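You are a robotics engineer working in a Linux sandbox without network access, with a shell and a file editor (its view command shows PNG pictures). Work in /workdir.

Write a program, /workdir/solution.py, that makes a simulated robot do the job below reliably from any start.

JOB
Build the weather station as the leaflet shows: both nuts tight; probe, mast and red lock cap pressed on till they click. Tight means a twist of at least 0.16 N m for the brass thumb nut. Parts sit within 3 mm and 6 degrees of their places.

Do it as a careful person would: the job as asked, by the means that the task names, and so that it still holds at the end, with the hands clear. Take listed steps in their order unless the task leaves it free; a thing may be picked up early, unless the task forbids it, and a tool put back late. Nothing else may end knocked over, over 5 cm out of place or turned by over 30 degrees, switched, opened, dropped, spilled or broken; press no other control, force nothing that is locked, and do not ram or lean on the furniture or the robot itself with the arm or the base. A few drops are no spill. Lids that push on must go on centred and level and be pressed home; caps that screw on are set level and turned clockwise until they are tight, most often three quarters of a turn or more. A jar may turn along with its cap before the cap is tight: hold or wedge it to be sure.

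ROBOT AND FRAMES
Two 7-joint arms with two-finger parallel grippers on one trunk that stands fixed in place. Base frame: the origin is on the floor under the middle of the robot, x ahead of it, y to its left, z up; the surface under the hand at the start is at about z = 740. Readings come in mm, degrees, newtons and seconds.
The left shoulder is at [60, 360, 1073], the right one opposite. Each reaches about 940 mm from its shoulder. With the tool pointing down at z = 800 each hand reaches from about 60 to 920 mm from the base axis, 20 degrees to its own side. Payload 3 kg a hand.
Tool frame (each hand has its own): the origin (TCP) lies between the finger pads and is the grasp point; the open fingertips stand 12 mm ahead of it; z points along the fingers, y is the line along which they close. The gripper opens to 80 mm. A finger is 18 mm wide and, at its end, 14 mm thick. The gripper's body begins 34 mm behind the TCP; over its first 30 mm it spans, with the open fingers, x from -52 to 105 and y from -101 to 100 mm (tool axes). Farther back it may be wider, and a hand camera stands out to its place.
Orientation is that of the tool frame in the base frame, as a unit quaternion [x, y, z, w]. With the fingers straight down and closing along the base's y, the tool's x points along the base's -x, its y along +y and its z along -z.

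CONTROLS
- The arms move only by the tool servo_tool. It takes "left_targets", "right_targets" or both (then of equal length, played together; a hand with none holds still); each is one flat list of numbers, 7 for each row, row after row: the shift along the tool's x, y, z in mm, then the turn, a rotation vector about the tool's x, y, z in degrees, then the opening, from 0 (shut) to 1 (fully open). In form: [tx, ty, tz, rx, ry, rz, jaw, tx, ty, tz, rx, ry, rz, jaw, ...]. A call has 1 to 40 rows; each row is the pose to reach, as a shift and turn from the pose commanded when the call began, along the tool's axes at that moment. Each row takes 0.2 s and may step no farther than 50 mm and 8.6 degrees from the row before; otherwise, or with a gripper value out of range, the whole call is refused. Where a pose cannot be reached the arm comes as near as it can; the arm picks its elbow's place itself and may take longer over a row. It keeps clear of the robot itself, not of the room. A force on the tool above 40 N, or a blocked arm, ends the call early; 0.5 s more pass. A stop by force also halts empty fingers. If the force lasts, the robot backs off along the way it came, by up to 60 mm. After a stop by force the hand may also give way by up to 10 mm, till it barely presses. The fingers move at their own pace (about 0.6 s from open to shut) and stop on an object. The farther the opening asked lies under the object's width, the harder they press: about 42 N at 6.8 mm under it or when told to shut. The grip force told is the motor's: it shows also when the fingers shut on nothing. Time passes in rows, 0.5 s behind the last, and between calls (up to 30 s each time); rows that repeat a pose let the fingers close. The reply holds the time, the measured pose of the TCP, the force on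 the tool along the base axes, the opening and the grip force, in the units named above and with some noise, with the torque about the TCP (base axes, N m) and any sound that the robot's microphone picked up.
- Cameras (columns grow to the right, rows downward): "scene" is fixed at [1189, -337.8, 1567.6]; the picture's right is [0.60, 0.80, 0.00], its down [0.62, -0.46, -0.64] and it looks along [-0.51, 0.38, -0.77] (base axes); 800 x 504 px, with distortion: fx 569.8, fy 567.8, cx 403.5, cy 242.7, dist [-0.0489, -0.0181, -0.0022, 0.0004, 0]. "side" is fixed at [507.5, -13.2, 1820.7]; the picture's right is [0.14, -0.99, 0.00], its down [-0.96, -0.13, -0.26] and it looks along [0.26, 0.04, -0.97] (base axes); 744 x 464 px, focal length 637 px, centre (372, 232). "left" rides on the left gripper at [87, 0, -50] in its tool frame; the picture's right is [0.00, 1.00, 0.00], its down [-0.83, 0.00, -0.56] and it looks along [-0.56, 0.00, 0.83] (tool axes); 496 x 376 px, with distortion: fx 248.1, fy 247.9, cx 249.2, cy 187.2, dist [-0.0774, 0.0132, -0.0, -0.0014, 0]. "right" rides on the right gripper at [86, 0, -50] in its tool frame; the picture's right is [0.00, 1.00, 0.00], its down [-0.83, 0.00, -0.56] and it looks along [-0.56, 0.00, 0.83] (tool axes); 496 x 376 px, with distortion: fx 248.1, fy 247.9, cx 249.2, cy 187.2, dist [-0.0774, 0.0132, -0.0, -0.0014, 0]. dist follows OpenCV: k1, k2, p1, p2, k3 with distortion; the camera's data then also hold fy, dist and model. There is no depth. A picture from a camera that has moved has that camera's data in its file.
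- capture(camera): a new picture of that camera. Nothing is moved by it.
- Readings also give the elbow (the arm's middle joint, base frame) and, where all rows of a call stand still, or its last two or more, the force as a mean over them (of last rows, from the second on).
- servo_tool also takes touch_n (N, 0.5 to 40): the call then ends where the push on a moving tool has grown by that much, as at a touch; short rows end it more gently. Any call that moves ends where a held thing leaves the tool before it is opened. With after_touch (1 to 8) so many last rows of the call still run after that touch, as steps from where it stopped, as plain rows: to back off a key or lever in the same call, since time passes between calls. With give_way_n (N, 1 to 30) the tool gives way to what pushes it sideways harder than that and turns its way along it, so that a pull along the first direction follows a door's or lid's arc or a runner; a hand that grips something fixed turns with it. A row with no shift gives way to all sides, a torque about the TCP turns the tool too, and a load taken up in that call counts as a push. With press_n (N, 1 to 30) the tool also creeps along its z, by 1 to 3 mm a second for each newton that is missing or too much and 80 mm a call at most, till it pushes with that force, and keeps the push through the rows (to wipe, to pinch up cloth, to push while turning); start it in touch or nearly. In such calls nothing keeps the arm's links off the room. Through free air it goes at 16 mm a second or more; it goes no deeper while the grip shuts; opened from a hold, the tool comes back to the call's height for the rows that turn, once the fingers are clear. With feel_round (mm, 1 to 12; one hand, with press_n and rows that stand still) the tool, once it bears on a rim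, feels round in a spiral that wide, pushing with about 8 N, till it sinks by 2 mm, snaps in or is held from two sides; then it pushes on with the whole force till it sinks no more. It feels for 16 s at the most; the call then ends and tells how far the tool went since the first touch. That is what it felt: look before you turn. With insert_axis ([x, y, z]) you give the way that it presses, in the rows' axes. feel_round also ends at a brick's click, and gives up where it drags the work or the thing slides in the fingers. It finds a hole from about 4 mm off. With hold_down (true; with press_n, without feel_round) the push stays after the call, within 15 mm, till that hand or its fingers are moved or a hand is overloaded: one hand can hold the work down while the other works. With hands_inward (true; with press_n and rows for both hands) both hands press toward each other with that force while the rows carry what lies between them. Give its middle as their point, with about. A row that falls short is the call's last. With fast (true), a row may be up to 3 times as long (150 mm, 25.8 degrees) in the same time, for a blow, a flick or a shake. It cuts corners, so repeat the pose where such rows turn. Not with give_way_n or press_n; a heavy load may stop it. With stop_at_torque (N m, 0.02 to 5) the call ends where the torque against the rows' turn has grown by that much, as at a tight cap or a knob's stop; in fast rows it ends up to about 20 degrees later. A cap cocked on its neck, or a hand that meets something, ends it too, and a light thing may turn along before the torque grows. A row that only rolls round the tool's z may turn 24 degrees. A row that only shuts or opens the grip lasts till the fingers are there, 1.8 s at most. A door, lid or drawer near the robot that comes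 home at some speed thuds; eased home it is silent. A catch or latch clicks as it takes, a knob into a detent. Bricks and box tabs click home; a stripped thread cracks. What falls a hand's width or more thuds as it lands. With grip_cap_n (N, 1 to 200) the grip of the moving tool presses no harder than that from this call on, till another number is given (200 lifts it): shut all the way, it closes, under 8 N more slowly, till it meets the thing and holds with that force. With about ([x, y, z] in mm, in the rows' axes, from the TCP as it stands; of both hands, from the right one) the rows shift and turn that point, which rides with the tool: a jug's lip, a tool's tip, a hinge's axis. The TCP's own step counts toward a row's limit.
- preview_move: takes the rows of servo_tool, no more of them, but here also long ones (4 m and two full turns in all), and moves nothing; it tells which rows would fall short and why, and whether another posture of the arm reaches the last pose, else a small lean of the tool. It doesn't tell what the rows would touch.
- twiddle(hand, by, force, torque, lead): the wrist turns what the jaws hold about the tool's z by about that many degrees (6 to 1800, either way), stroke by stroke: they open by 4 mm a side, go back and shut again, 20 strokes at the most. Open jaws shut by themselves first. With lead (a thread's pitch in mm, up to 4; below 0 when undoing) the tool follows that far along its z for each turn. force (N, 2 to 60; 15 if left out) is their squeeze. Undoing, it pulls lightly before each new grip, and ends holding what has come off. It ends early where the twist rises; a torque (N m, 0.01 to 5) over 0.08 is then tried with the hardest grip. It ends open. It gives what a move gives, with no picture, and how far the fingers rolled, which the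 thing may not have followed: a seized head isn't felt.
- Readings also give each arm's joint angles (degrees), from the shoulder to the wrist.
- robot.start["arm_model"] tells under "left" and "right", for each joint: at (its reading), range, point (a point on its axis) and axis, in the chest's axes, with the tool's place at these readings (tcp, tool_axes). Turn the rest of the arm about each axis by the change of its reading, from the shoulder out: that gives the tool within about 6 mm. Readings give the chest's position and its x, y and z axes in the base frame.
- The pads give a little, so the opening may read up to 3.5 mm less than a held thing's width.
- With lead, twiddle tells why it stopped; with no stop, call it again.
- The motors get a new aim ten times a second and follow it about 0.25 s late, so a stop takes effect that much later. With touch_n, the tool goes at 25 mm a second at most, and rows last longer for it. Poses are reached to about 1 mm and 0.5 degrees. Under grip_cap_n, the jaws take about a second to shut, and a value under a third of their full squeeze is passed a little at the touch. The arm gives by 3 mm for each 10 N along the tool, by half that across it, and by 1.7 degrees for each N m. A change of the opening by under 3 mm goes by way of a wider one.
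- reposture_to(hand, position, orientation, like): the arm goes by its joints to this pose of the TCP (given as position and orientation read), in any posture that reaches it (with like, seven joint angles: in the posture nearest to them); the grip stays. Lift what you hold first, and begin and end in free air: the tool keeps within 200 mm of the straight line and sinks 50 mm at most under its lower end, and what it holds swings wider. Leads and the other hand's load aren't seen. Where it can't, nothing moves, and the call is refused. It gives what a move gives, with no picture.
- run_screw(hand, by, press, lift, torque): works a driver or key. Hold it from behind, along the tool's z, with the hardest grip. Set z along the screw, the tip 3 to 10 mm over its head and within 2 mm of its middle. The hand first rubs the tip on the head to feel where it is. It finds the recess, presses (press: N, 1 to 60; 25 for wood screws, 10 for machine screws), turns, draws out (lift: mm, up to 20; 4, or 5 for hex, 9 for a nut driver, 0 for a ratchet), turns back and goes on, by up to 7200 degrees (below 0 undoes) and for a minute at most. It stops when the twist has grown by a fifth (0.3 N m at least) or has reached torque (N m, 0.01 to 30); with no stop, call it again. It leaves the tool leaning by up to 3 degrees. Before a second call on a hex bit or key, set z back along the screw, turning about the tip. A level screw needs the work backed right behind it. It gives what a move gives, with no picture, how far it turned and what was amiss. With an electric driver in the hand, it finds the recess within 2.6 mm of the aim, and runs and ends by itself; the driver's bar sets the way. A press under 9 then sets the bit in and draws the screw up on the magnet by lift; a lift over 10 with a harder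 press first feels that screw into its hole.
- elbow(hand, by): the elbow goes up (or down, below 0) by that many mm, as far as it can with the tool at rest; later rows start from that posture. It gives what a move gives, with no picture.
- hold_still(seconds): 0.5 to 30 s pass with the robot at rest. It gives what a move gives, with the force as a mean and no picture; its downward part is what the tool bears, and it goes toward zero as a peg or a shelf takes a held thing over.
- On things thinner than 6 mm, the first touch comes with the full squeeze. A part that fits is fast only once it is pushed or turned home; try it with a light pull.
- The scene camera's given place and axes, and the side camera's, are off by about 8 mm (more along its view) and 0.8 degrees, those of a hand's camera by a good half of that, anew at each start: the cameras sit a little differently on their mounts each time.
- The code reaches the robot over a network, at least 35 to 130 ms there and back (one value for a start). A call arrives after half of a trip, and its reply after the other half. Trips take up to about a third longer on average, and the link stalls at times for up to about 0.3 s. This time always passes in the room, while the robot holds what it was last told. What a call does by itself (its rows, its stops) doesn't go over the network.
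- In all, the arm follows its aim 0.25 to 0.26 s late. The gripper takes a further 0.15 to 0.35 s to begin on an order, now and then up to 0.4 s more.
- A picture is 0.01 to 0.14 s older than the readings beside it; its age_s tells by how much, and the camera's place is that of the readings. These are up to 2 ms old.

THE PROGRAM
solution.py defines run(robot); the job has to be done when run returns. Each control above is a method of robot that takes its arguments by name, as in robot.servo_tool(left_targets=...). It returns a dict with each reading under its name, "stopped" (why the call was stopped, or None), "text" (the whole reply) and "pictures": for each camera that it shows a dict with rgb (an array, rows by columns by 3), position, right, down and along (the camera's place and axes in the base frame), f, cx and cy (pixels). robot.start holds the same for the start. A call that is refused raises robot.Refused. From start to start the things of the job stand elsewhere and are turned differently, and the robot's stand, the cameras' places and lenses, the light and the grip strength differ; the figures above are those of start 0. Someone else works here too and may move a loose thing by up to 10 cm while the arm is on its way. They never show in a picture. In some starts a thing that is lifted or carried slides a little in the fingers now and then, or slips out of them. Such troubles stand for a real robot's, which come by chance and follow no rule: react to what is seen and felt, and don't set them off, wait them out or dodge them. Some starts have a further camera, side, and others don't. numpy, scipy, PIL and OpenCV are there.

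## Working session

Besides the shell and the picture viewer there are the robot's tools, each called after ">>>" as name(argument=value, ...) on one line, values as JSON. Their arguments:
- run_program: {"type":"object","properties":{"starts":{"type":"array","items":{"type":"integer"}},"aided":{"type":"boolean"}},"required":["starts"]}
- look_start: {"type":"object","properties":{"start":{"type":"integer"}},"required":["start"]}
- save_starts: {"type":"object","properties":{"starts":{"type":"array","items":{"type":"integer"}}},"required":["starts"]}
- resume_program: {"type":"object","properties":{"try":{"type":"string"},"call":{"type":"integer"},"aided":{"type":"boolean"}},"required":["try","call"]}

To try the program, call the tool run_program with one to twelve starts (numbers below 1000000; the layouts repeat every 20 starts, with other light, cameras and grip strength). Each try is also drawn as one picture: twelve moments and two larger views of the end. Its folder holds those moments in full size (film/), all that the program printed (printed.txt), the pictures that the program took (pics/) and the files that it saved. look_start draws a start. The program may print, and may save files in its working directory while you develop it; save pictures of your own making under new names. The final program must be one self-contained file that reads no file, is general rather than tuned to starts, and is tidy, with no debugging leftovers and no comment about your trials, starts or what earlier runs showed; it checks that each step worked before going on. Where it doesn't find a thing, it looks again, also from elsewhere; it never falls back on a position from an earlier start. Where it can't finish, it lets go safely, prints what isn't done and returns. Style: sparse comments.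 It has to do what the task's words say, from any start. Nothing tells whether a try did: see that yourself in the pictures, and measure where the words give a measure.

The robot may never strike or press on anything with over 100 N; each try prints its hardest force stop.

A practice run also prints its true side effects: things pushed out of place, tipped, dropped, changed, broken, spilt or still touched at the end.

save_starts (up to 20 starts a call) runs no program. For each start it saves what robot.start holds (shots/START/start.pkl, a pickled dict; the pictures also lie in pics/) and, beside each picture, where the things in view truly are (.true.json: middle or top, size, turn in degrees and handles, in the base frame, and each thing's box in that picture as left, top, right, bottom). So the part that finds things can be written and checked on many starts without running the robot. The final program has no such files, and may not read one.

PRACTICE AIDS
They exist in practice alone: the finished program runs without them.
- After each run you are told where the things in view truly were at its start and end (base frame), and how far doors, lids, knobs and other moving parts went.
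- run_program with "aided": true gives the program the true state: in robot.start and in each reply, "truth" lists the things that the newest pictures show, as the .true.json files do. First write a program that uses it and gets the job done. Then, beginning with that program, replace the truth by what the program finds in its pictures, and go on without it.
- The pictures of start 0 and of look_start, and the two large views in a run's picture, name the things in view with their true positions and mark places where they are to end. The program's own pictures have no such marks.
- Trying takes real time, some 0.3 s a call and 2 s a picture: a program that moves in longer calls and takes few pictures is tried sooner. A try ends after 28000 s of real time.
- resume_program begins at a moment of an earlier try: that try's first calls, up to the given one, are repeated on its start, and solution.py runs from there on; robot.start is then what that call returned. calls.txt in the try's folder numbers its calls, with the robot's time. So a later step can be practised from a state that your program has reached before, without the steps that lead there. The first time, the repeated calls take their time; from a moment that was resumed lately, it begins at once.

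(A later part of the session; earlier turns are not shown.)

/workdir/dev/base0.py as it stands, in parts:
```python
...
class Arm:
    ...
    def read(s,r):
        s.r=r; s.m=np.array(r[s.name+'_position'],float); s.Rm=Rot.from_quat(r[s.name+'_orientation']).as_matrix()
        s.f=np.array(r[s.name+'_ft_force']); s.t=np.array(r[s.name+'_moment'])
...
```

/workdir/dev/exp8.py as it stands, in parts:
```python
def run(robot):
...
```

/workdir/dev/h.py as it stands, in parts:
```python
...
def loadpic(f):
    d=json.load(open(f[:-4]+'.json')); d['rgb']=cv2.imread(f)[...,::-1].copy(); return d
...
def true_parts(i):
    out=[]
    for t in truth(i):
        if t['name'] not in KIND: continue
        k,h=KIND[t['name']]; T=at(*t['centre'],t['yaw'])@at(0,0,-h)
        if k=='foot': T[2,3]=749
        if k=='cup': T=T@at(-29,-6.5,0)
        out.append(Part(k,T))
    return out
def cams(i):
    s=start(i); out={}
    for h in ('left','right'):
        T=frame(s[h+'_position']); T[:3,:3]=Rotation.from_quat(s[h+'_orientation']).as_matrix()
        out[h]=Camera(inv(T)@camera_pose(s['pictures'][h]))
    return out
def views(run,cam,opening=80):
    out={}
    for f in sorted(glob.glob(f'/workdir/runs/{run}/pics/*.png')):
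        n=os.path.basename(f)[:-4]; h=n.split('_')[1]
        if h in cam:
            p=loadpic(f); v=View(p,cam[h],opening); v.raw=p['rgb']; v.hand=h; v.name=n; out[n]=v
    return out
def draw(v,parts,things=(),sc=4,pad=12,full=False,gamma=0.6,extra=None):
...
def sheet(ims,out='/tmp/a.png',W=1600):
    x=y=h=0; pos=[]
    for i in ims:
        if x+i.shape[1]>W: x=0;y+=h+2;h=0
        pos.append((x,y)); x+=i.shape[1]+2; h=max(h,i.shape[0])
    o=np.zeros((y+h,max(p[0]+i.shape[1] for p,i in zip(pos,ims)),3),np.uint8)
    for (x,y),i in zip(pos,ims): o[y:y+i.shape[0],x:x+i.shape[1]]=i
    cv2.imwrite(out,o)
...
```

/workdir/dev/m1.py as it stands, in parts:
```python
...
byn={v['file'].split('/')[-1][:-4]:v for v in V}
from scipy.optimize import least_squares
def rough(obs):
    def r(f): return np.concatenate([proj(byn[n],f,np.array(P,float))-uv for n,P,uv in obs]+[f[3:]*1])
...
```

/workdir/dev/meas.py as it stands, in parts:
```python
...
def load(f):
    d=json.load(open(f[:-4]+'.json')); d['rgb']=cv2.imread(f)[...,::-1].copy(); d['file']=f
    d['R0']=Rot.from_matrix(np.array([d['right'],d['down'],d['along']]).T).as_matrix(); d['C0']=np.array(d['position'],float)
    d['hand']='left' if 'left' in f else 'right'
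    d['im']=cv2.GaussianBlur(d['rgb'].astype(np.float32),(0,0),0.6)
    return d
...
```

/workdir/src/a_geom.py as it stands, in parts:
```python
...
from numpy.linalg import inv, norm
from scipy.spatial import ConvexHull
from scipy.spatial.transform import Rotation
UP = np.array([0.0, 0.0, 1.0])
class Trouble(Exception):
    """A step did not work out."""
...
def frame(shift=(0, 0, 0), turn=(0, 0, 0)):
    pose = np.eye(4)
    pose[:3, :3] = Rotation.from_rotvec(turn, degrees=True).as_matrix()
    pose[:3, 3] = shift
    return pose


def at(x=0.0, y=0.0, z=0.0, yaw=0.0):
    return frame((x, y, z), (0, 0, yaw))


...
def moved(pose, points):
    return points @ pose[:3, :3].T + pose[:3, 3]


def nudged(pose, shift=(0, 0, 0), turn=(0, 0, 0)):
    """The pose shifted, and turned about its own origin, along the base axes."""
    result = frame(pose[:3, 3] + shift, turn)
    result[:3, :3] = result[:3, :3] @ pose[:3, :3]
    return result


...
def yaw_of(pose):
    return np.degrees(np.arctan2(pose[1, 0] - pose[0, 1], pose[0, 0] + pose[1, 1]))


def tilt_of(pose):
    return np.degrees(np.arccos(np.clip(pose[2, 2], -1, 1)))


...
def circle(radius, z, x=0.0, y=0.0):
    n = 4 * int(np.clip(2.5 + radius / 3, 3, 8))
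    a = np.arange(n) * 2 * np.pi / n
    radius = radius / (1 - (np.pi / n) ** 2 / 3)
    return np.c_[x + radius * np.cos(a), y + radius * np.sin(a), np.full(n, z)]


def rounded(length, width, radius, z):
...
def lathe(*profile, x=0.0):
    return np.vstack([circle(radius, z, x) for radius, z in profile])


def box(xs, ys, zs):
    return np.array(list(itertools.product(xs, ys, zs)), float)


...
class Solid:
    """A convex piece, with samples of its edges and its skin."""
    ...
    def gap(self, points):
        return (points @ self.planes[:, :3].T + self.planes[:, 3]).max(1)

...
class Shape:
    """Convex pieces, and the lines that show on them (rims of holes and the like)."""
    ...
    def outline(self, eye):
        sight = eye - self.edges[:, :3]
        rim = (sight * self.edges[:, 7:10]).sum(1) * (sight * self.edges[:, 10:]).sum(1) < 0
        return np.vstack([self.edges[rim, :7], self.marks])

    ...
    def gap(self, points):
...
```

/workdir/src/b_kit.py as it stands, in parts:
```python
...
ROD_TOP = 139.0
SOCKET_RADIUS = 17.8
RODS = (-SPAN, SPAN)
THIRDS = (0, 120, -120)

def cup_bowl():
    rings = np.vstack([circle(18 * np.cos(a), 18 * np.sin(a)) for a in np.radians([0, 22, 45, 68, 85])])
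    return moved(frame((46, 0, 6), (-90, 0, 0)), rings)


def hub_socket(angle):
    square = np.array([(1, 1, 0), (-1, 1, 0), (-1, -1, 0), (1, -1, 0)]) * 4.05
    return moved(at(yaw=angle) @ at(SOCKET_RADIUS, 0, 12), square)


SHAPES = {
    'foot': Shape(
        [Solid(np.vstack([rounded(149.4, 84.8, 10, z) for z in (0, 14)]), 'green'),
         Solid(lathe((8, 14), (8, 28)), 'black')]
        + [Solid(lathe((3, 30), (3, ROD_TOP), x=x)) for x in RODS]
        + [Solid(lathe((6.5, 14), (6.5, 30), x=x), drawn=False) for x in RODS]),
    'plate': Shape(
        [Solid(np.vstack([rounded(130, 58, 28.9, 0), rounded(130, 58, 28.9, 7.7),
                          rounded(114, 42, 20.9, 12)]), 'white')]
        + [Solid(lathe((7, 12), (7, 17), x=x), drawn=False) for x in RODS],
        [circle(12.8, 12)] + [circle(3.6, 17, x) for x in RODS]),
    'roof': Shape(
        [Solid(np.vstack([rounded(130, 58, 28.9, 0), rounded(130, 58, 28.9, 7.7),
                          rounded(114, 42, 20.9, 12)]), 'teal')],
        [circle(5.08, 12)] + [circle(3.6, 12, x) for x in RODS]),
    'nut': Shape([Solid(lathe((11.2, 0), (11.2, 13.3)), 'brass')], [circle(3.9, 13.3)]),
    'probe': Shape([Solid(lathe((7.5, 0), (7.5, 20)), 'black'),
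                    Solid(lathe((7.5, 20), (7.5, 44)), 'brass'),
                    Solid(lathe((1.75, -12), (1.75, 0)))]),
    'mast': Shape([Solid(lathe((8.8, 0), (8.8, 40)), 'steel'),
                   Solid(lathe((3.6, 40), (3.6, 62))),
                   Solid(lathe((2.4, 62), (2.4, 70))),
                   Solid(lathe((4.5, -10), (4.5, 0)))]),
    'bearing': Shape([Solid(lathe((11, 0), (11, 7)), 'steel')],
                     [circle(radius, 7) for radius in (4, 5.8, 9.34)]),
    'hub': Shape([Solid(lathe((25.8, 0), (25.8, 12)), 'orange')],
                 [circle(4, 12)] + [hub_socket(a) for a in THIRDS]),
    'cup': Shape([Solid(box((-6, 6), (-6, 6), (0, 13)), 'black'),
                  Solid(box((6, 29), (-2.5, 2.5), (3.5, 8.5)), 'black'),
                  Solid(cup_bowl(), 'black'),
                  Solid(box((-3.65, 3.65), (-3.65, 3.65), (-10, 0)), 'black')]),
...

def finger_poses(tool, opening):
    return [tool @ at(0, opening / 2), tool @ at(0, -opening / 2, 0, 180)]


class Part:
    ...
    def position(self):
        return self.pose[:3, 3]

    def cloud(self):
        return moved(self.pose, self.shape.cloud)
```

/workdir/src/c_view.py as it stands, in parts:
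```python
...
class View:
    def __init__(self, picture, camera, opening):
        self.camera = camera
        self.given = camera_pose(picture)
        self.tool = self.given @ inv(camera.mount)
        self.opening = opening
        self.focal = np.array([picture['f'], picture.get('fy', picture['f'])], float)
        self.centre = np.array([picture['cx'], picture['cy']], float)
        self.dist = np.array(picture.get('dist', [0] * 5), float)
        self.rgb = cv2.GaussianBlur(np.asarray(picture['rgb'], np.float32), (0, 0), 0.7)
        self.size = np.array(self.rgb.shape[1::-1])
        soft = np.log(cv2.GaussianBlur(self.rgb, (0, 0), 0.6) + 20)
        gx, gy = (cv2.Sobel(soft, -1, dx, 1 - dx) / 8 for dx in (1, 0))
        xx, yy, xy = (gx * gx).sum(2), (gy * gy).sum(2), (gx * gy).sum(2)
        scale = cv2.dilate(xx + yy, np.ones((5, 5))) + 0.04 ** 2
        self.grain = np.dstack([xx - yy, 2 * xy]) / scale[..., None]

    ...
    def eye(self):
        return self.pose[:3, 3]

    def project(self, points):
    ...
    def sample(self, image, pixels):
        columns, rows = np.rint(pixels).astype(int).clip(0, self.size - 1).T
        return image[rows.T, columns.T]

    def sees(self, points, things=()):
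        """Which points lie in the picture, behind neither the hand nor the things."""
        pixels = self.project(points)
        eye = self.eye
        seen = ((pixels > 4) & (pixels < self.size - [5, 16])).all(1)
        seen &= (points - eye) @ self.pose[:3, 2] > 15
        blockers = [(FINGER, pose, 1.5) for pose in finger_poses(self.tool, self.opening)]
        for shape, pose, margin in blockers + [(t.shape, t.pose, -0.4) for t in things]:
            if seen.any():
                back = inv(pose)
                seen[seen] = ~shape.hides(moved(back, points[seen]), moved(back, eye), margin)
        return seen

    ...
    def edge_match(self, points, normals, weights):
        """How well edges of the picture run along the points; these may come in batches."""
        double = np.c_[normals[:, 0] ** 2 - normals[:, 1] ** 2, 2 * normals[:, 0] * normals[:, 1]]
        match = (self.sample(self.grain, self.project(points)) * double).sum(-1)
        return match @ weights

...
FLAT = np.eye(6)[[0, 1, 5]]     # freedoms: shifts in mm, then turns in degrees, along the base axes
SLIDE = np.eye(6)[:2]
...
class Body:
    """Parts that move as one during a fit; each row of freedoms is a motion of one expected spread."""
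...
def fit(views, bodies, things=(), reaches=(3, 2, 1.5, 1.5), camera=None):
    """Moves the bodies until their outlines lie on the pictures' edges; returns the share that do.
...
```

View /tmp/a.png

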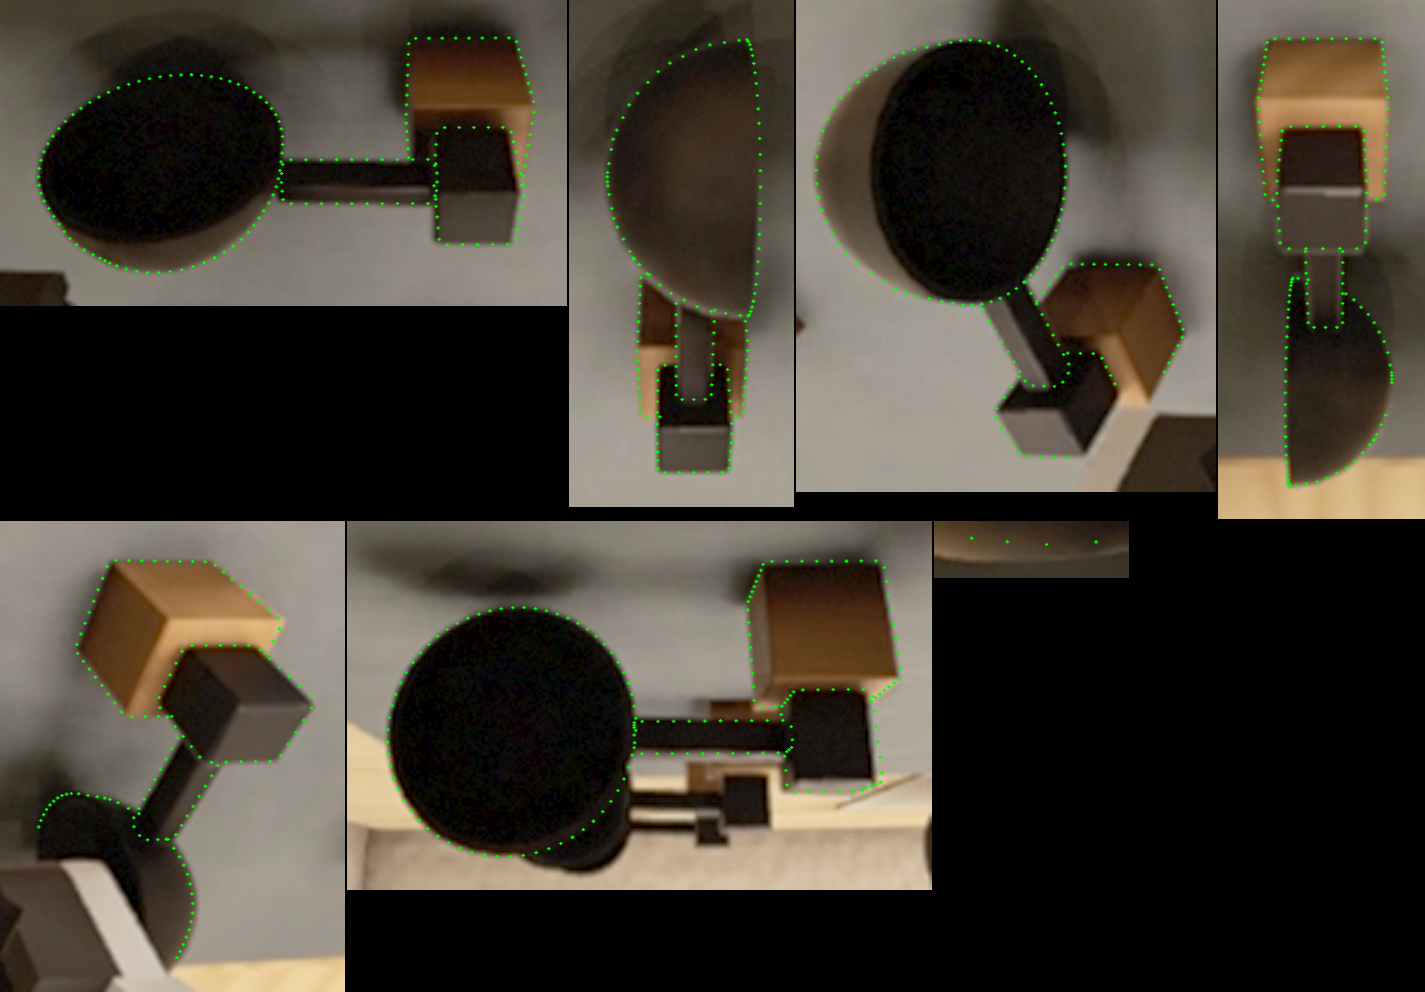

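```bash
cd /workdir && python3 - <<'EOF'
import re
s=open('src/b_kit.py').read()
a=s.index('def cup_bowl'); b=s.index('def finger_poses')
s=s[:a]+'''def cup_bowl():
    rings = np.vstack([circle(17.8 * np.cos(a), 17.8 * np.sin(a)) for a in np.radians([0, 18, 36, 54, 72, 86])])
    return moved(frame((46.5, -6.1, 7), (-90, 0, 0)), rings)


def hub_socket(angle):
    square = np.array([(1, 1, 0), (-1, 1, 0), (-1, -1, 0), (1, -1, 0)]) * 4.05
    return moved(at(yaw=angle) @ at(SOCKET_RADIUS, 0, 12), square)


def louvre():
    return np.vstack([rounded(129.6, 57.8, 28.8, 0), rounded(129.6, 57.8, 28.8, 7.5), rounded(119, 47, 23.4, 12)])


SHAPES = {
    'foot': Shape(
        [Solid(np.vstack([rounded(149, 84.4, 9.6, z) for z in (0, 14)]), 'green', drawn=False),
         Solid(lathe((7.9, 14), (7.9, 28)))]
        + [Solid(lathe((2.9, 30), (2.9, ROD_TOP - 1), (1.8, ROD_TOP), x=x)) for x in RODS]
        + [Solid(lathe((6.5, 14), (6.5, 30), x=x), drawn=False) for x in RODS],
        [rounded(148.6, 84.2, 9.4, 14), circle(3.3, 28)]),
    'plate': Shape([Solid(louvre(), 'white')] + [Solid(lathe((7, 12), (7, 17), x=x), drawn=False) for x in RODS],
                   [circle(12.8, 12)] + [circle(3.7, 17, x) for x in RODS]),
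    'roof': Shape([Solid(louvre(), 'teal')], [circle(5.1, 12)] + [circle(3.6, 12, x) for x in RODS]),
    'nut': Shape([Solid(lathe((11.1, 0), (11.1, 13.3)), 'brass')], [circle(11.05, 13.3), circle(3.85, 13.3)]),
    'probe': Shape([Solid(lathe((7.6, 0), (7.6, 19.6)), 'black'),
                    Solid(lathe((7.5, 19.6), (7.5, 39.7), (4.9, 44)), 'brass'),
                    Solid(lathe((1.75, -12), (1.75, 0)))]),
    'mast': Shape([Solid(lathe((8.8, 0), (8.8, 40)), 'steel'),
                   Solid(lathe((3.6, 40), (3.6, 61.7))),
                   Solid(lathe((2.3, 61.7), (2.3, 69), (1.7, 70))),
                   Solid(lathe((4.5, -10), (4.5, 0)))]),
    'bearing': Shape([Solid(lathe((11, 0), (11, 7)), 'seal')], [circle(radius, 7) for radius in (4, 5.8, 9.34)]),
    'hub': Shape([Solid(lathe((25.7, 0), (25.7, 12)), 'orange')], [circle(4, 12)] + [hub_socket(a) for a in THIRDS]),
    'cup': Shape([Solid(box((-5.8, 5.8), (-5.8, 5.8), (0, 14)), 'black'),
                  Solid(box((5.8, 30), (-2.6, 2.6), (4.8, 9.4)), 'black'),
                  Solid(cup_bowl(), 'black'),
                  Solid(box((-3.65, 3.65), (-3.65, 3.65), (-10, 0)), 'black')]),
    'cap': Shape([Solid(lathe((7.55, 0), (7.55, 19.6), (5.2, 24)), 'red')]),
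}

HOLDERS = {
    'probe': Shape([Solid(lathe((11, -14), (11, 0)), 'wood')]),
    'mast': Shape([Solid(lathe((12.9, -12), (12.9, 0)), 'wood')]),
    'bearing': Shape([Solid(box((-5.5, 5.5), (-16, 16), (-6, 0)), 'wood')]),
    'cup': Shape([Solid(box((-9.1, 9.1), (-9.1, 9.1), (-18, 0)), 'wood')]),
}

FINGER = Shape([Solid(box((-9, 9), (0, 14), (-10, 12)), drawn=False),
                Solid(np.vstack([box((-9, 9), (4, 17), (6,)), box((-10.5, 10.5), (10, 32), (-25, -40))]), drawn=False)])
PALM = Shape([Solid(np.vstack([box((-20, 20), (-101, 101), (-34,)), box((-27, 27), (-103, 103), (-67,)),
                               box((-32, 32), (-103, 103), (-105,))]), drawn=False),
              Solid(box((-52, -20), (-17, 17), (-45, -80)), drawn=False),
              Solid(box((72, 105), (-15, 15), (-34, -66)), drawn=False),
              Solid(np.vstack([box((25, 35), (-8, 8), (-78, -92)), box((80, 95), (-8, 8), (-55, -68))]), drawn=False),
              Solid(lathe((50, -100), (55, -260)), drawn=False)])


'''+s[b:]
open('src/b_kit.py','w').write(s)
s=open('src/c_view.py').read()
s+='''
def hunt(view, parts, span, things=(), pitch=1.0, yaws=(0,)):
    """Slides and turns the parts to where their outlines match the picture best; returns the match."""
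    steps = np.arange(-span, span + pitch / 2, pitch)
    shifts = box(steps, steps, (0,))
    start = [part.pose for part in parts]
    best, best_change = -1.0, np.eye(4)
    for yaw in yaws:
        change = nudged(start[0], turn=yaw * UP) @ inv(start[0])
        for part, pose in zip(parts, start):
            part.pose = change @ pose
        points, normals, lengths = map(np.concatenate, zip(*[view.outline(p, [*parts, *things]) for p in parts]))
        if lengths.sum() < 25:
            continue
        some = slice(None, None, 1 + len(points) // 120)
        match = view.edge_match(points[some] + shifts[:, None], normals[some], lengths[some] / lengths[some].sum())
        if match.max() > best:
            best, best_change = match.max(), frame(shifts[match.argmax()]) @ change
    for part, pose in zip(parts, start):
        part.pose = best_change @ pose
    return best


def calibrate(camera, views, parts):
    """Corrects the camera's mount from views of the same parts; returns the change in their height."""
    sightings = []
    for view, (i, part) in itertools.product(views, enumerate(parts)):
        middle = moved(part.pose, part.shape.middle)
        trial = Part(part.kind, part.pose)
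        if view.sees(middle[None])[0] and hunt(view, [trial], 20) > 0.35:
            sightings.append((view, i, middle, view.project(moved(trial.pose, part.shape.middle))))
    if len(sightings) < 8:
        raise Trouble('too few parts in view to calibrate the camera')

    def misses(x):
        camera.fix[:3] = x[:3]
        shifts = np.c_[x[4:].reshape(-1, 2), np.full(len(parts), x[3])]
        return np.concatenate([view.project(middle + shifts[i]) - pixel for view, i, middle, pixel in sightings]
                              + [x / 8])

    height = parts[0].position[2]
    x = least_squares(misses, np.zeros(4 + 2 * len(parts)), loss='soft_l1').x
    x = least_squares(misses, x, loss='cauchy').x
    camera.fix[:3] = x[:3]
    for part, shift in zip(parts, x[4:].reshape(-1, 2)):
        part.pose = nudged(part.pose, (*shift, x[3]))
    share = fit(views, [Body([part], FLAT * 5) for part in parts], parts, (4, 3, 2, 1.5, 1.5), camera)
    if share < 0.5:
        raise Trouble('the camera could not be calibrated')
    return parts[0].position[2] - height

'''
open('src/c_view.py','w').write(s)
s=open('src/a_geom.py').read()
s=s.replace("from scipy.spatial import ConvexHull","from scipy.optimize import least_squares\nfrom scipy.spatial import ConvexHull")
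open('src/a_geom.py','w').write(s)
EOF
cd dev && sed -i 's/T=T@at(-29,-6.5,0)/T=T@at(-29,-3,0)@frame(turn=(0,2,0))/' h.py && cat > t3.py <<'EOF'
from h import *
out={}
for i in (1,5,8,12,13,14,16,19):
    c=cams(i); V=views(f'010_start{i}',c); T=true_parts(i)
    for h in c:
        vs=[v for v in V.values() if v.hand==h and v.name[:3]!='000']
        P=[Part(p.kind,nudged(p.pose,(3,-2,-4))) for p in T if (p.position[1]>-30 if h=='left' else p.position[1]<100)]
        T0=[p for p in T if (p.position[1]>-30 if h=='left' else p.position[1]<100)]
        t=time.time(); dz=calibrate(c[h],vs,P)
        e=np.array([(p.position-q.position)[:2] for p,q in zip(P,T0)])
        print(i,h,'dz',round(dz-4,2),c[h].fix,'err mean',e.mean(0),'max',np.abs(e).max(0),round(time.time()-t,1))
        out[i,h]=(c[h].fix,[(p.kind,p.pose) for p in P],dz-4)
pickle.dump(out,open('cal.pkl','wb'))
v=V['019_right']
sheet([draw(v,P,P,sc=2,full=True,extra=np.vstack([moved(T,FINGER.cloud[::2]) for T in finger_poses(v.tool,80)]))])
EOF
python3 t3.py
```

```text
1 left dz -0.7 [ 1.4   4.28  0.31  0.14  0.41  0.02 -0.78 -0.26 -0.32] err mean [0.04 0.41] max [0.15 0.56] 4.7
1 right dz -0.51 [ 1.23  0.95 -4.75 -0.29 -0.31  0.13 -0.78 -0.57  0.32] err mean [ 0.63 -0.23] max [1.36 0.75] 3.9
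5 left dz 0.15 [-3.53  0.14 -9.61  0.02  0.05  0.02 -1.07 -0.12 -0.45] err mean [-0.3  -0.34] max [0.66 0.85] 5.6
5 right dz 0.83 [ 1.21 -2.35 -5.64  0.04  0.42  0.44 -0.39 -1.17  0.34] err mean [-0.42 -0.12] max [1.14 0.66] 5.7
8 left dz 0.0 [ 5.39  1.29  6.6   0.3  -0.04 -0.13 -0.6   0.1  -0.09] err mean [-0.61 -0.09] max [1.31 0.43] 5.5
8 right dz 1.4 [ 1.26  4.12 -2.92 -0.01  0.14 -0.23 -0.33 -1.08  0.35] err mean [0.46 1.12] max [1.53 1.71] 4.8
12 left dz -0.28 [ 1.71 -3.18  9.28  0.04  0.11 -0.05 -0.54 -0.87 -0.26] err mean [ 0.22 -0.15] max [0.89 0.55] 5.3
12 right dz 0.58 [ 1.09  6.69 -2.93 -0.16  0.53 -0.15 -0.86 -0.77  0.86] err mean [ 0.14 -0.63] max [1.26 0.94] 5.0
13 left dz -0.59 [ 4.56  6.87 -3.07  0.15 -0.32 -0.26 -0.63 -1.08 -0.38] err mean [-0.5  -0.15] max [0.64 0.25] 5.6
13 right dz 1.48 [ 4.3   0.99 -2.83 -0.13 -0.15 -0.02 -0.87 -0.7  -0.05] err mean [0.39 0.32] max [0.92 0.61] 4.6
14 left dz 0.54 [ 5.67 -0.25  2.88  0.09  0.03 -0.17 -0.28 -0.82 -0.74] err mean [ 0.3  -0.37] max [0.62 0.89] 5.9
14 right dz 1.1 [ 3.09 -3.02 -4.01  0.23 -0.29  0.33 -1.56 -1.33  0.05] err mean [-0.65 -0.5 ] max [1.39 1.  ] 5.1
16 left dz 0.2 [ 1.91 -0.45  3.82  0.13 -0.07  0.17 -0.6  -0.53 -0.28] err mean [-0.11  0.23] max [0.87 0.8 ] 5.5
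16 right dz 1.12 [-5.77 -1.94  1.93  0.22 -0.03  0.16 -1.28 -1.13  0.76] err mean [0.7  0.02] max [1.42 0.55] 5.2
19 left dz -0.78 [-3.77 -4.31 -7.61 -0.27 -0.49  0.16 -0.52 -0.6   0.28] err mean [-0.51  0.37] max [1.09 0.81] 5.5
19 right dz 1.35 [ 0.53  0.05 -8.13  0.4  -0.69  0.08 -0.95 -1.39  0.76] err mean [0.31 0.64] max [1.88 1.24] 4.9
```

View /tmp/a.png

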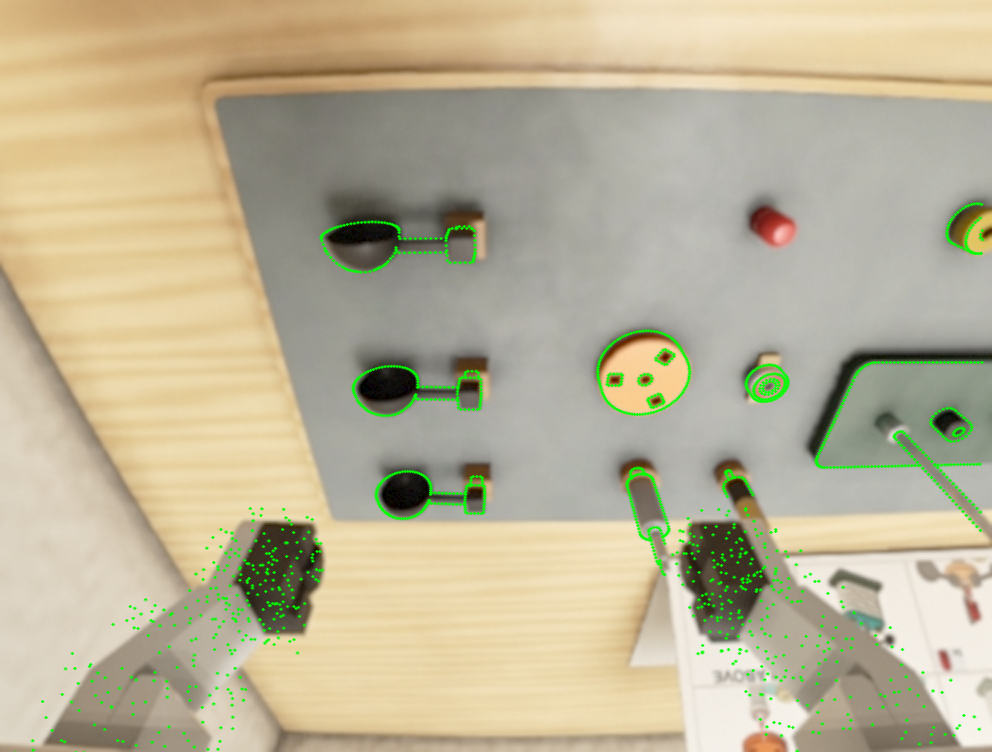

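```bash
cd /workdir && sed -i "s/self.centre = np.array(\[picture\['cx'\], picture\['cy'\]\], float)/self.centre = np.array([picture['cx'], picture['cy']]) - 0.5/" src/c_view.py && cd dev && python3 t3.py >/dev/null && cat > t4.py <<'EOF'
from h import *
cal=pickle.load(open('cal.pkl','rb')); S={}
for i in (1,5,8,12,13,14,16,19):
    c=cams(i); V=views(f'010_start{i}',c)
    for h in c:
        c[h].fix=cal[i,h][0]; P=[Part(k,T) for k,T in cal[i,h][1]]
        vs=[v for v in V.values() if v.hand==h and v.name[:3]!='000']
        f=[p for p in P if p.kind=='foot'][0]
        if h=='right':
            cap=Part('cap',f.pose@at(150,-120)); fit(vs,[Body([cap],SLIDE*10)],reaches=(4,3,2)); P.append(cap)
        P+=[Part('holder',p.pose.copy(),HOLDERS[p.kind]) for p in P if p.kind in HOLDERS]
        grey=np.median(vs[0].rgb[50:240,60:-60].reshape(-1,3),0); print(i,h,grey,end=' | ')
        for v in vs:
            def add(k,pts):
                if len(pts): S.setdefault(k,[]).append(v.sample(v.rgb,v.project(pts))/grey)
            for p in P:
                for s in p.shape.solids:
                    if not s.colour: continue
                    pts=moved(p.pose,s.skin); n=s.normals@p.pose[:3,:3].T; d=v.eye-pts; d/=norm(d,axis=1)[:,None]
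                    pts=pts[(n*d).sum(1)>0.4][:150]
                    add(p.kind+':'+s.colour,pts[v.sees(pts,P)])
            g=moved(f.pose,box(np.arange(-400,360,15),np.arange(-140,90,15),(0,))); add('mat',g[v.sees(g,P)])
            g=moved(f.pose,box(np.arange(-400,360,15),(-230,-200,125),(-9,))); add('table',g[v.sees(g,P)])
print()
im=np.full((900,1600,3),255,np.uint8)
for j,(k,x) in enumerate(S.items()):
    x=np.vstack(x); L=np.log(x+0.08); a=L[:,0]-L[:,1]; b=L[:,1]-L[:,2]; l=np.log(x.max(1)+.08)
    q=lambda t:np.percentile(t,[5,20,50,80,95])
    print(f'{k:14s} n={len(x):6d} r-g',q(a),'g-b',q(b),'lum',q(l))
EOF
python3 t4.py
```

```text
1 left [105.46 105.1   97.33] | 1 right [99.6  94.73 83.66] | 5 left [128.46 125.97 108.44] | 5 right [120.66 112.45  94.61] | 8 left [133.43 128.08 121.46] | 8 right [126.59 126.11 121.7 ] | 12 left [123.89 123.34 110.89] | 12 right [146.28 132.49 108.38] | 13 left [93.51 93.56 84.3 ] | 13 right [75.04 74.68 66.47] | 14 left [113.17 108.75  93.38] | 14 right [108.67 108.05  91.77] | 16 left [131.32 123.36 105.92] | 16 right [96.55 93.04 79.94] | 19 left [122.07 122.96 113.5 ] | 19 right [121.11 119.83 108.91] | 
foot:green     n= 10526 r-g [-0.15 -0.11 -0.05  0.01  0.04] g-b [-0.    0.06  0.13  0.22  0.29] lum [-2.15 -1.99 -1.64 -0.93 -0.18]
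plate:white    n= 25713 r-g [0.   0.02 0.05 0.09 0.12] g-b [-0.06 -0.04  0.01  0.09  0.16] lum [-0.86 -0.32  0.5   0.7   0.82]
roof:teal      n=  5244 r-g [-1.18 -1.09 -0.97 -0.59 -0.15] g-b [-0.03 -0.02  0.    0.09  0.16] lum [-1.52 -1.1  -0.11  0.31  0.44]
nut:brass      n=  4811 r-g [-0.    0.11  0.26  0.35  0.43] g-b [0.04 0.34 0.77 1.01 1.31] lum [-1.26 -0.74  0.11  0.61  0.82]
mat            n= 23434 r-g [-0.02 -0.01 -0.    0.01  0.05] g-b [-0.05 -0.03 -0.02  0.01  0.08] lum [-0.54 -0.07  0.14  0.28  0.44]
table          n=  2864 r-g [-0.    0.08  0.13  0.18  0.32] g-b [-0.02  0.16  0.27  0.36  0.47] lum [0.11 0.36 0.6  0.74 0.84]
bearing:seal   n=  2397 r-g [0.04 0.18 0.32 0.59 0.86] g-b [-0.06 -0.03  0.01  0.08  0.38] lum [-0.57 -0.1   0.41  0.55  0.66]
hub:orange     n=  6000 r-g [0.25 0.35 0.51 0.84 1.21] g-b [0.18 0.41 0.59 0.74 0.88] lum [-0.86 -0.44  0.6   0.81  0.92]
cup:black      n= 13984 r-g [-0.01  0.03  0.1   0.17  0.38] g-b [-0.03  0.01  0.06  0.15  0.4 ] lum [-2.39 -2.23 -1.37 -0.63 -0.23]
probe:black    n=  1186 r-g [0.07 0.16 0.26 0.39 0.5 ] g-b [0.04 0.1  0.26 0.48 0.6 ] lum [-2.   -1.81 -1.5  -0.71 -0.2 ]
probe:brass    n=  1300 r-g [0.18 0.28 0.35 0.4  0.43] g-b [0.36 0.59 0.82 0.99 1.1 ] lum [-0.32 -0.18  0.01  0.31  0.62]
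mast:steel     n=  3197 r-g [0.05 0.11 0.17 0.25 0.4 ] g-b [-0.03  0.06  0.11  0.22  0.48] lum [-0.73 -0.57 -0.42 -0.05  0.4 ]
cap:red        n=  1553 r-g [0.53 0.93 1.29 1.54 1.71] g-b [-0.01  0.03  0.09  0.16  0.23] lum [-1.17 -0.62 -0.01  0.54  0.74]
holder:wood    n= 11308 r-g [0.12 0.24 0.39 0.52 0.63] g-b [0.06 0.24 0.45 0.65 0.79] lum [-1.13 -0.82 -0.37  0.14  0.48]
```

```bash
cd /workdir && python3 - <<'EOF'
s=open('src/b_kit.py').read()
s=s.replace('''FINGER = Shape(''','''HOLDER_HEIGHT = {'probe': 14, 'mast': 12, 'bearing': 6, 'cup': 18}
COUNT = {'roof': 1, 'plate': 5, 'foot': 1, 'hub': 1, 'cup': 3, 'cap': 1, 'bearing': 1, 'probe': 1, 'mast': 1, 'nut': 2}
PERIOD = {'foot': 180, 'plate': 180, 'roof': 180, 'hub': 120, 'cup': 360}     # the others are round

# Each colour is a measure of log(red / green), log(green / blue) and log brightness, taken
# relative to the mat, with the least value that a part of that colour shows.
COLOURS = {
    'white': (lambda a, b, v: v - 2 * np.maximum(b - 0.15, 0) - 2 * np.abs(a - 0.05), -0.9),
    'teal': (lambda a, b, v: -a, 0.3),
    'green': (lambda a, b, v: -v - 4 * a, -0.3),
    'brass': (lambda a, b, v: b - 2 * np.maximum(a - 0.45, 0) + 2 * np.maximum(v - 0.5, 0), 0.25),
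    'seal': (lambda a, b, v: a - b, 0.08),
    'red': (lambda a, b, v: a - b, 0.4),
    'orange': (lambda a, b, v: a + b / 2, 0.4),
    'black': (lambda a, b, v: -v, 0.2),
    'steel': (lambda a, b, v: a - v / 2 - np.maximum(b - 0.3, 0), -0.3),
    'wood': (lambda a, b, v: a + b, 0.2),
}

FINGER = Shape(''')
s+='''
def holder_of(part):
    return Part('holder', at(*part.position, yaw_of(part.pose)), HOLDERS[part.kind])

'''
open('src/b_kit.py','w').write(s)
s=open('src/c_view.py').read()
s=s.replace('''    def sees(self''','''    def tint(self, colour, pixels):
        logs = np.log(self.sample(self.rgb, pixels) / self.camera.grey + 0.08)
        return COLOURS[colour][0](logs[..., 0] - logs[..., 1], logs[..., 1] - logs[..., 2], logs.max(-1))

    def sees(self''')
s=s.replace('''        self.size = np.array(self.rgb.shape[1::-1])
''','''        self.size = np.array(self.rgb.shape[1::-1])
        if camera.grey is None:
            camera.grey = np.median(self.rgb[50:240, 60:-60].reshape(-1, 3), 0)
''')
s+='''
def likeness(views, parts, things=()):
    """How well the pictures show the parts where they are posed, 0 to 1; None if they are out of sight."""
    matched = length = 0.0
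    tints = {}
    for view, part in itertools.product(views, parts):
        points, normals, lengths = view.outline(part, [*parts, *things])
        matched += view.edge_match(points, normals, lengths) if len(points) else 0
        length += lengths.sum()
        for solid in (solid for solid in part.shape.solids if solid.colour):
            some = slice(None, None, 1 + len(solid.skin) // 120)
            points = moved(part.pose, solid.skin[some])
            sight = view.eye - points
            points = points[(solid.normals[some] @ part.pose[:3, :3].T * sight).sum(1) > 0.5 * norm(sight, axis=1)]
            points = points[view.sees(points, [*parts, *things])]
            tints.setdefault(solid.colour, []).extend(view.tint(solid.colour, view.project(points)))
    if length < 40:
        return None
    if any(len(values) > 4 and np.percentile(values, 60) < COLOURS[colour][1] for colour, values in tints.items()):
        return 0.0
    return matched / length


def spots(view, part, middle, reach, count):
    """Poses about middle, turned and slid from the part's, where its colour stands out in its shape."""
    colour = part.shape.solids[0].colour
    skin = moved(part.pose, np.vstack([s.cloud for s in part.shape.solids if s.colour == colour]))
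    pitch = 2.0
    xs, ys = (np.arange(m - r, m + r, pitch) for m, r in zip(middle, np.add(reach, 60)))
    grid = box(xs, ys, (skin[:, 2].mean(),))
    seen = view.sees(grid).reshape(len(xs), -1).astype(np.float32)
    tint = view.tint(colour, view.project(grid)).reshape(seen.shape).astype(np.float32) * seen
    flat = (skin - part.position)[:, :2] / pitch
    half = int(norm(flat, axis=1).max()) + 5
    is_round = np.ptp(flat, axis=0).max() < 1.2 * np.ptp(flat, axis=0).min()
    yaws = np.array([0]) if is_round else np.arange(0, 360, 6)
    scores = []
    for yaw in yaws:
        inside = np.zeros((2 * half + 1,) * 2, np.float32)
        inside[tuple(np.rint(flat @ at(yaw=yaw)[:2, :2].T).astype(int).T + half)] = 1
        inside = cv2.morphologyEx(inside, cv2.MORPH_CLOSE, np.ones((3, 3)))
        means = []
        for mask in (inside, cv2.dilate(inside, np.ones((7, 7))) - inside):
            total, cover = (cv2.filter2D(image, -1, mask / mask.sum(), borderType=cv2.BORDER_CONSTANT)
                            for image in (tint, seen))
            means.append(np.where(cover > 0.5, total / (cover + 1e-6), np.nan))
        scores.append(np.nan_to_num(means[0] - means[1]))
    score, turn = np.max(scores, 0), np.argmax(scores, 0)
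    score[np.abs(xs - middle[0]) > reach[0]] = 0
    score[:, np.abs(ys - middle[1]) > reach[1]] = 0
    poses = []
    while len(poses) < count and score.max() > 0.03:
        i, j = np.unravel_index(score.argmax(), score.shape)
        poses.append(at(xs[i], ys[j], 0, yaws[turn[i, j]]) @ at(*-part.position[:2]) @ part.pose)
        apart = max(8, np.ptp(flat, axis=0).min() * 0.8)
        score[np.hypot(xs[:, None] - xs[i], ys - ys[j]) < apart * pitch] = 0
    return poses


def find(view, kind, rest, middle, reach, things, count=4):
    """Candidates (likeness, part) for a part of that kind lying as rest does, best first."""
    in_holder = kind in HOLDERS and tilt_of(rest) < 5
    found = []
    for pose in spots(view, Part(kind, rest), middle, reach, count):
        parts = [Part(kind, pose)]
        parts += [holder_of(parts[0])] if in_holder and kind != 'bearing' else []
        if kind == 'hub':
            hunt(view, parts, 6, things, yaws=range(0, 120, 5))
        elif kind in PERIOD or tilt_of(rest) > 5:
            hunt(view, parts, 9, things, 1.5, range(-9, 10, 3))
        else:
            hunt(view, parts, 20 if len(parts) > 1 else 8, things)
        fit([view], [Body(parts, FLAT * 4)], things, (2.5, 1.5))
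        score = likeness([view], parts, things)
        if score and all(thing.shape.gap(moved(inv(thing.pose), parts[0].cloud()[::5])) > -3 for thing in things):
            found.append((score, parts[0]))
    return sorted(found, key=lambda item: -item[0])

'''
open('src/c_view.py','w').write(s)
s=open('src/a_geom.py').read()
s=s.replace('''    return np.array(list(itertools.product(xs, ys, zs)), float)''','''    return np.stack(np.meshgrid(xs, ys, zs, indexing='ij'), -1).reshape(-1, 3).astype(float)''')
open('src/a_geom.py','w').write(s)
EOF
cd dev && cat > t5.py <<'EOF'
from h import *
for i in map(int,sys.argv[1:]):
    c=cams(i); V=views(f'010_start{i}',{}); 
    import glob
    vs=[]
    for f in sorted(glob.glob(f'/workdir/runs/010_start{i}/pics/*.png')):
        n=os.path.basename(f)[:-4]; h=n.split('_')[1]
        if h in c and n[:3]!='000': v=View(loadpic(f),c[h],80); v.hand=h; vs.append(v)
    T=true_parts(i); f=[p for p in T if p.kind=='foot'][0]; T=[p for p in T if p.kind!='cap']+[Part('cap',f.pose@at(150,-120))]
    t=time.time()
    for h in c:
      for v in [v for v in vs if v.hand==h][:2]:
        s=f'{i} {h[0]} '; things=[]
        for k,n in COUNT.items():
            F=find(v,k,at(0,0,745+HOLDER_HEIGHT.get(k,0)),(750,v.eye[1]),(170,230),things,n+3)
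            s+=f' {k}:'
            for sc,p in F:
                d=min(norm((q.position-p.position)[:2]) for q in T if q.kind==k)
                if d<25 or sc>.3: s+=f'{sc:.2f}'+('' if d<25 else '!')+' '
                if sc>0.5 and d<25: things.append(p)
        print(s)
    print(time.time()-t)
EOF
python3 t5.py 1 5 13 19
```

```text
1 l  roof: plate:0.79 0.61 0.57  foot: hub: cup: cap:0.73 0.73  bearing:0.24  probe:0.55  mast: nut:0.64 0.58 
1 l  roof:0.78 0.30!  plate:0.80 0.71 0.59 0.54 0.53  foot: hub: cup: cap: bearing: probe: mast: nut:0.66 
1 r  roof: plate: foot: hub:0.55  cup:0.40 0.37 0.27  cap:0.56  bearing:0.36  probe:0.45  mast: nut:0.67 0.55 
1 r  roof: plate: foot: hub:0.53  cup:0.41 0.36  cap:0.64  bearing:0.24  probe:0.47  mast:0.34!  nut:
54.51836562156677
5 l  roof:0.32!  plate:0.57 0.57 0.49  foot: hub: cup: cap:0.52  bearing:0.25  probe:0.42  mast: nut:0.66 0.55 
5 l  roof:0.71  plate:0.55 0.54 0.54 0.52 0.49  foot: hub: cup: cap: bearing: probe: mast: nut:0.65 
5 r  roof: plate: foot: hub:0.59  cup:0.52 0.52  cap:0.62  bearing:0.27  probe:0.51  mast: nut:0.66 0.57 
5 r  roof: plate: foot: hub:0.58  cup:0.51 0.48 0.27  cap:0.68  bearing:0.25  probe:0.49  mast:0.35!  nut:0.64 
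55.73075246810913
13 l  roof: plate:0.60 0.58 0.56  foot: hub: cup:0.56!  cap:0.64 0.64  bearing:0.28  probe:0.49  mast: nut:0.68 0.64 
13 l  roof:0.76 0.32!  plate:0.65 0.64 0.58 0.56 0.53  foot: hub: cup:0.57!  cap: bearing: probe: mast: nut:0.67 
13 r  roof: plate: foot: hub:0.61  cup:0.50 0.47  cap:0.61  bearing:0.29  probe:0.57  mast: nut:0.63 0.56 
13 r  roof: plate: foot: hub:0.60  cup:0.47 0.45 0.41!  cap:0.73  bearing:0.24  probe:0.55 0.35!  mast: nut:0.30! 
50.53430914878845
19 l  roof:0.30!  plate:0.69 0.68 0.55  foot: hub: cup: cap:0.66 0.65  bearing:0.26  probe:0.52  mast: nut:0.66 0.58 
19 l  roof:0.77 0.34!  plate:0.72 0.72 0.63 0.61 0.56  foot: hub: cup: cap: bearing: probe: mast: nut:0.67 
19 r  roof: plate: foot: hub:0.54  cup:0.38 0.36  cap:0.57  bearing:0.27  probe:0.43  mast: nut:0.61 0.57 
19 r  roof: plate: foot: hub:0.52  cup:0.37 0.37  cap:0.62  bearing:0.22  probe:0.43  mast:0.32!  nut:
46.261287450790405
```

```bash
cd /workdir/dev && cat > t6.py <<'EOF'
from h import *
import cProfile,pstats
i=5; c=cams(i); V=views(f'010_start{i}',c); v=V['017_right']
for h in c: c[h].grey=np.median(V['017_right' if h=='right' else '003_left'].rgb[50:240,60:-60].reshape(-1,3),0)
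ims=[]
for k in ('foot','mast'):
    rest=at(0,0,745+HOLDER_HEIGHT.get(k,0))
    for T in spots(v,Part(k,rest),(750,v.eye[1]),(170,230),4): print(k,T[:3,3],yaw_of(T))
    F=find(v,k,rest,(750,v.eye[1]),(170,230),[],4); print([(round(s,2),p.position) for s,p in F])
print([(p.kind,p.position) for p in true_parts(5) if p.kind in('foot','mast')])
def go():
    for k,n in COUNT.items(): find(v,k,at(0,0,745+HOLDER_HEIGHT.get(k,0)),(750,v.eye[1]),(170,230),[],n+3)
cProfile.run('go()','/tmp/p'); pstats.Stats('/tmp/p').sort_stats('tottime').print_stats(10)
EOF
python3 t6.py | cut -c1-170
```

```text
foot [ 658.  -201.8  745. ] 89.99999999999999
foot [656.  -45.8 745. ] 89.99999999999999
foot [ 852.  -217.8  745. ] 156.0
foot [710.  -89.8 745. ] -59.999999999999986
[(np.float64(0.19), array([ 657.62, -207.02,  745.  ])), (np.float64(0.17), array([656.35, -43.66, 745.  ])), (np.float64(0.1), array([ 855.63, -219.6 ,  745.  ])), (np.f
mast [ 668.  -117.8  757. ] 0.0
mast [838.  -95.8 757. ] 0.0
mast [784.   22.2 757. ] 0.0
mast [ 844.  -267.8  757. ] 0.0
[(np.float64(0.19), array([856.18, -99.14, 757.  ])), (np.float64(0.15), array([ 858.47, -279.14,  757.  ]))]
[('foot', array([790.,  30., 749.])), ('mast', array([ 846., -159.,  761.]))]
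Mon Dec 21 18:38:32 2026    /tmp/p

         678593 function calls in 7.783 seconds

   Ordered by: internal time
   List reduced from 210 to 10 due to restriction <10>

   ncalls  tottime  percall  cumtime  percall filename:lineno(function)
      984    4.246    0.004    4.246    0.004 {filter2D}
     2518    0.638    0.000    0.831    0.000 /workdir/src/c_view.py:47(project)
    21620    0.433    0.000    0.433    0.000 {method 'reduce' of 'numpy.ufunc' objects}
       10    0.206    0.021    5.180    0.518 /workdir/src/c_view.py:256(spots)
     1706    0.171    0.000    0.252    0.000 /workdir/src/a_geom.py:125(hides)
      425    0.151    0.000    0.224    0.001 /workdir/src/c_view.py:59(sample)
     6344    0.150    0.000    0.192    0.000 /workdir/src/a_geom.py:24(frame)
     1959    0.118    0.000    0.954    0.000 /workdir/src/a_geom.py:150(hides)
```

```bash
cd /workdir/dev && cat > t7.py <<'EOF'
from h import *
ims=[]
for i in (1,5,8,12,13,19):
    f=f'/workdir/runs/010_start{i}/pics/017_right.png'; c=cams(i); v=View(loadpic(f),c['right'],80)
    L=np.log(v.rgb/c['right'].grey+.08); a=L[...,0]-L[...,1]; b=L[...,1]-L[...,2]; l=L.max(-1)
    cr=np.s_[120:330,100:460]
    ims+= [loadpic(f)['rgb'][cr][...,::-1]]+[cv2.cvtColor(np.clip(128+x[cr],0,255).astype(np.uint8),cv2.COLOR_GRAY2BGR) for x in (-a*700,b*500,l*150)]
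sheet(ims,W=1460)
EOF
python3 t7.py
```

```text
(no output)
```

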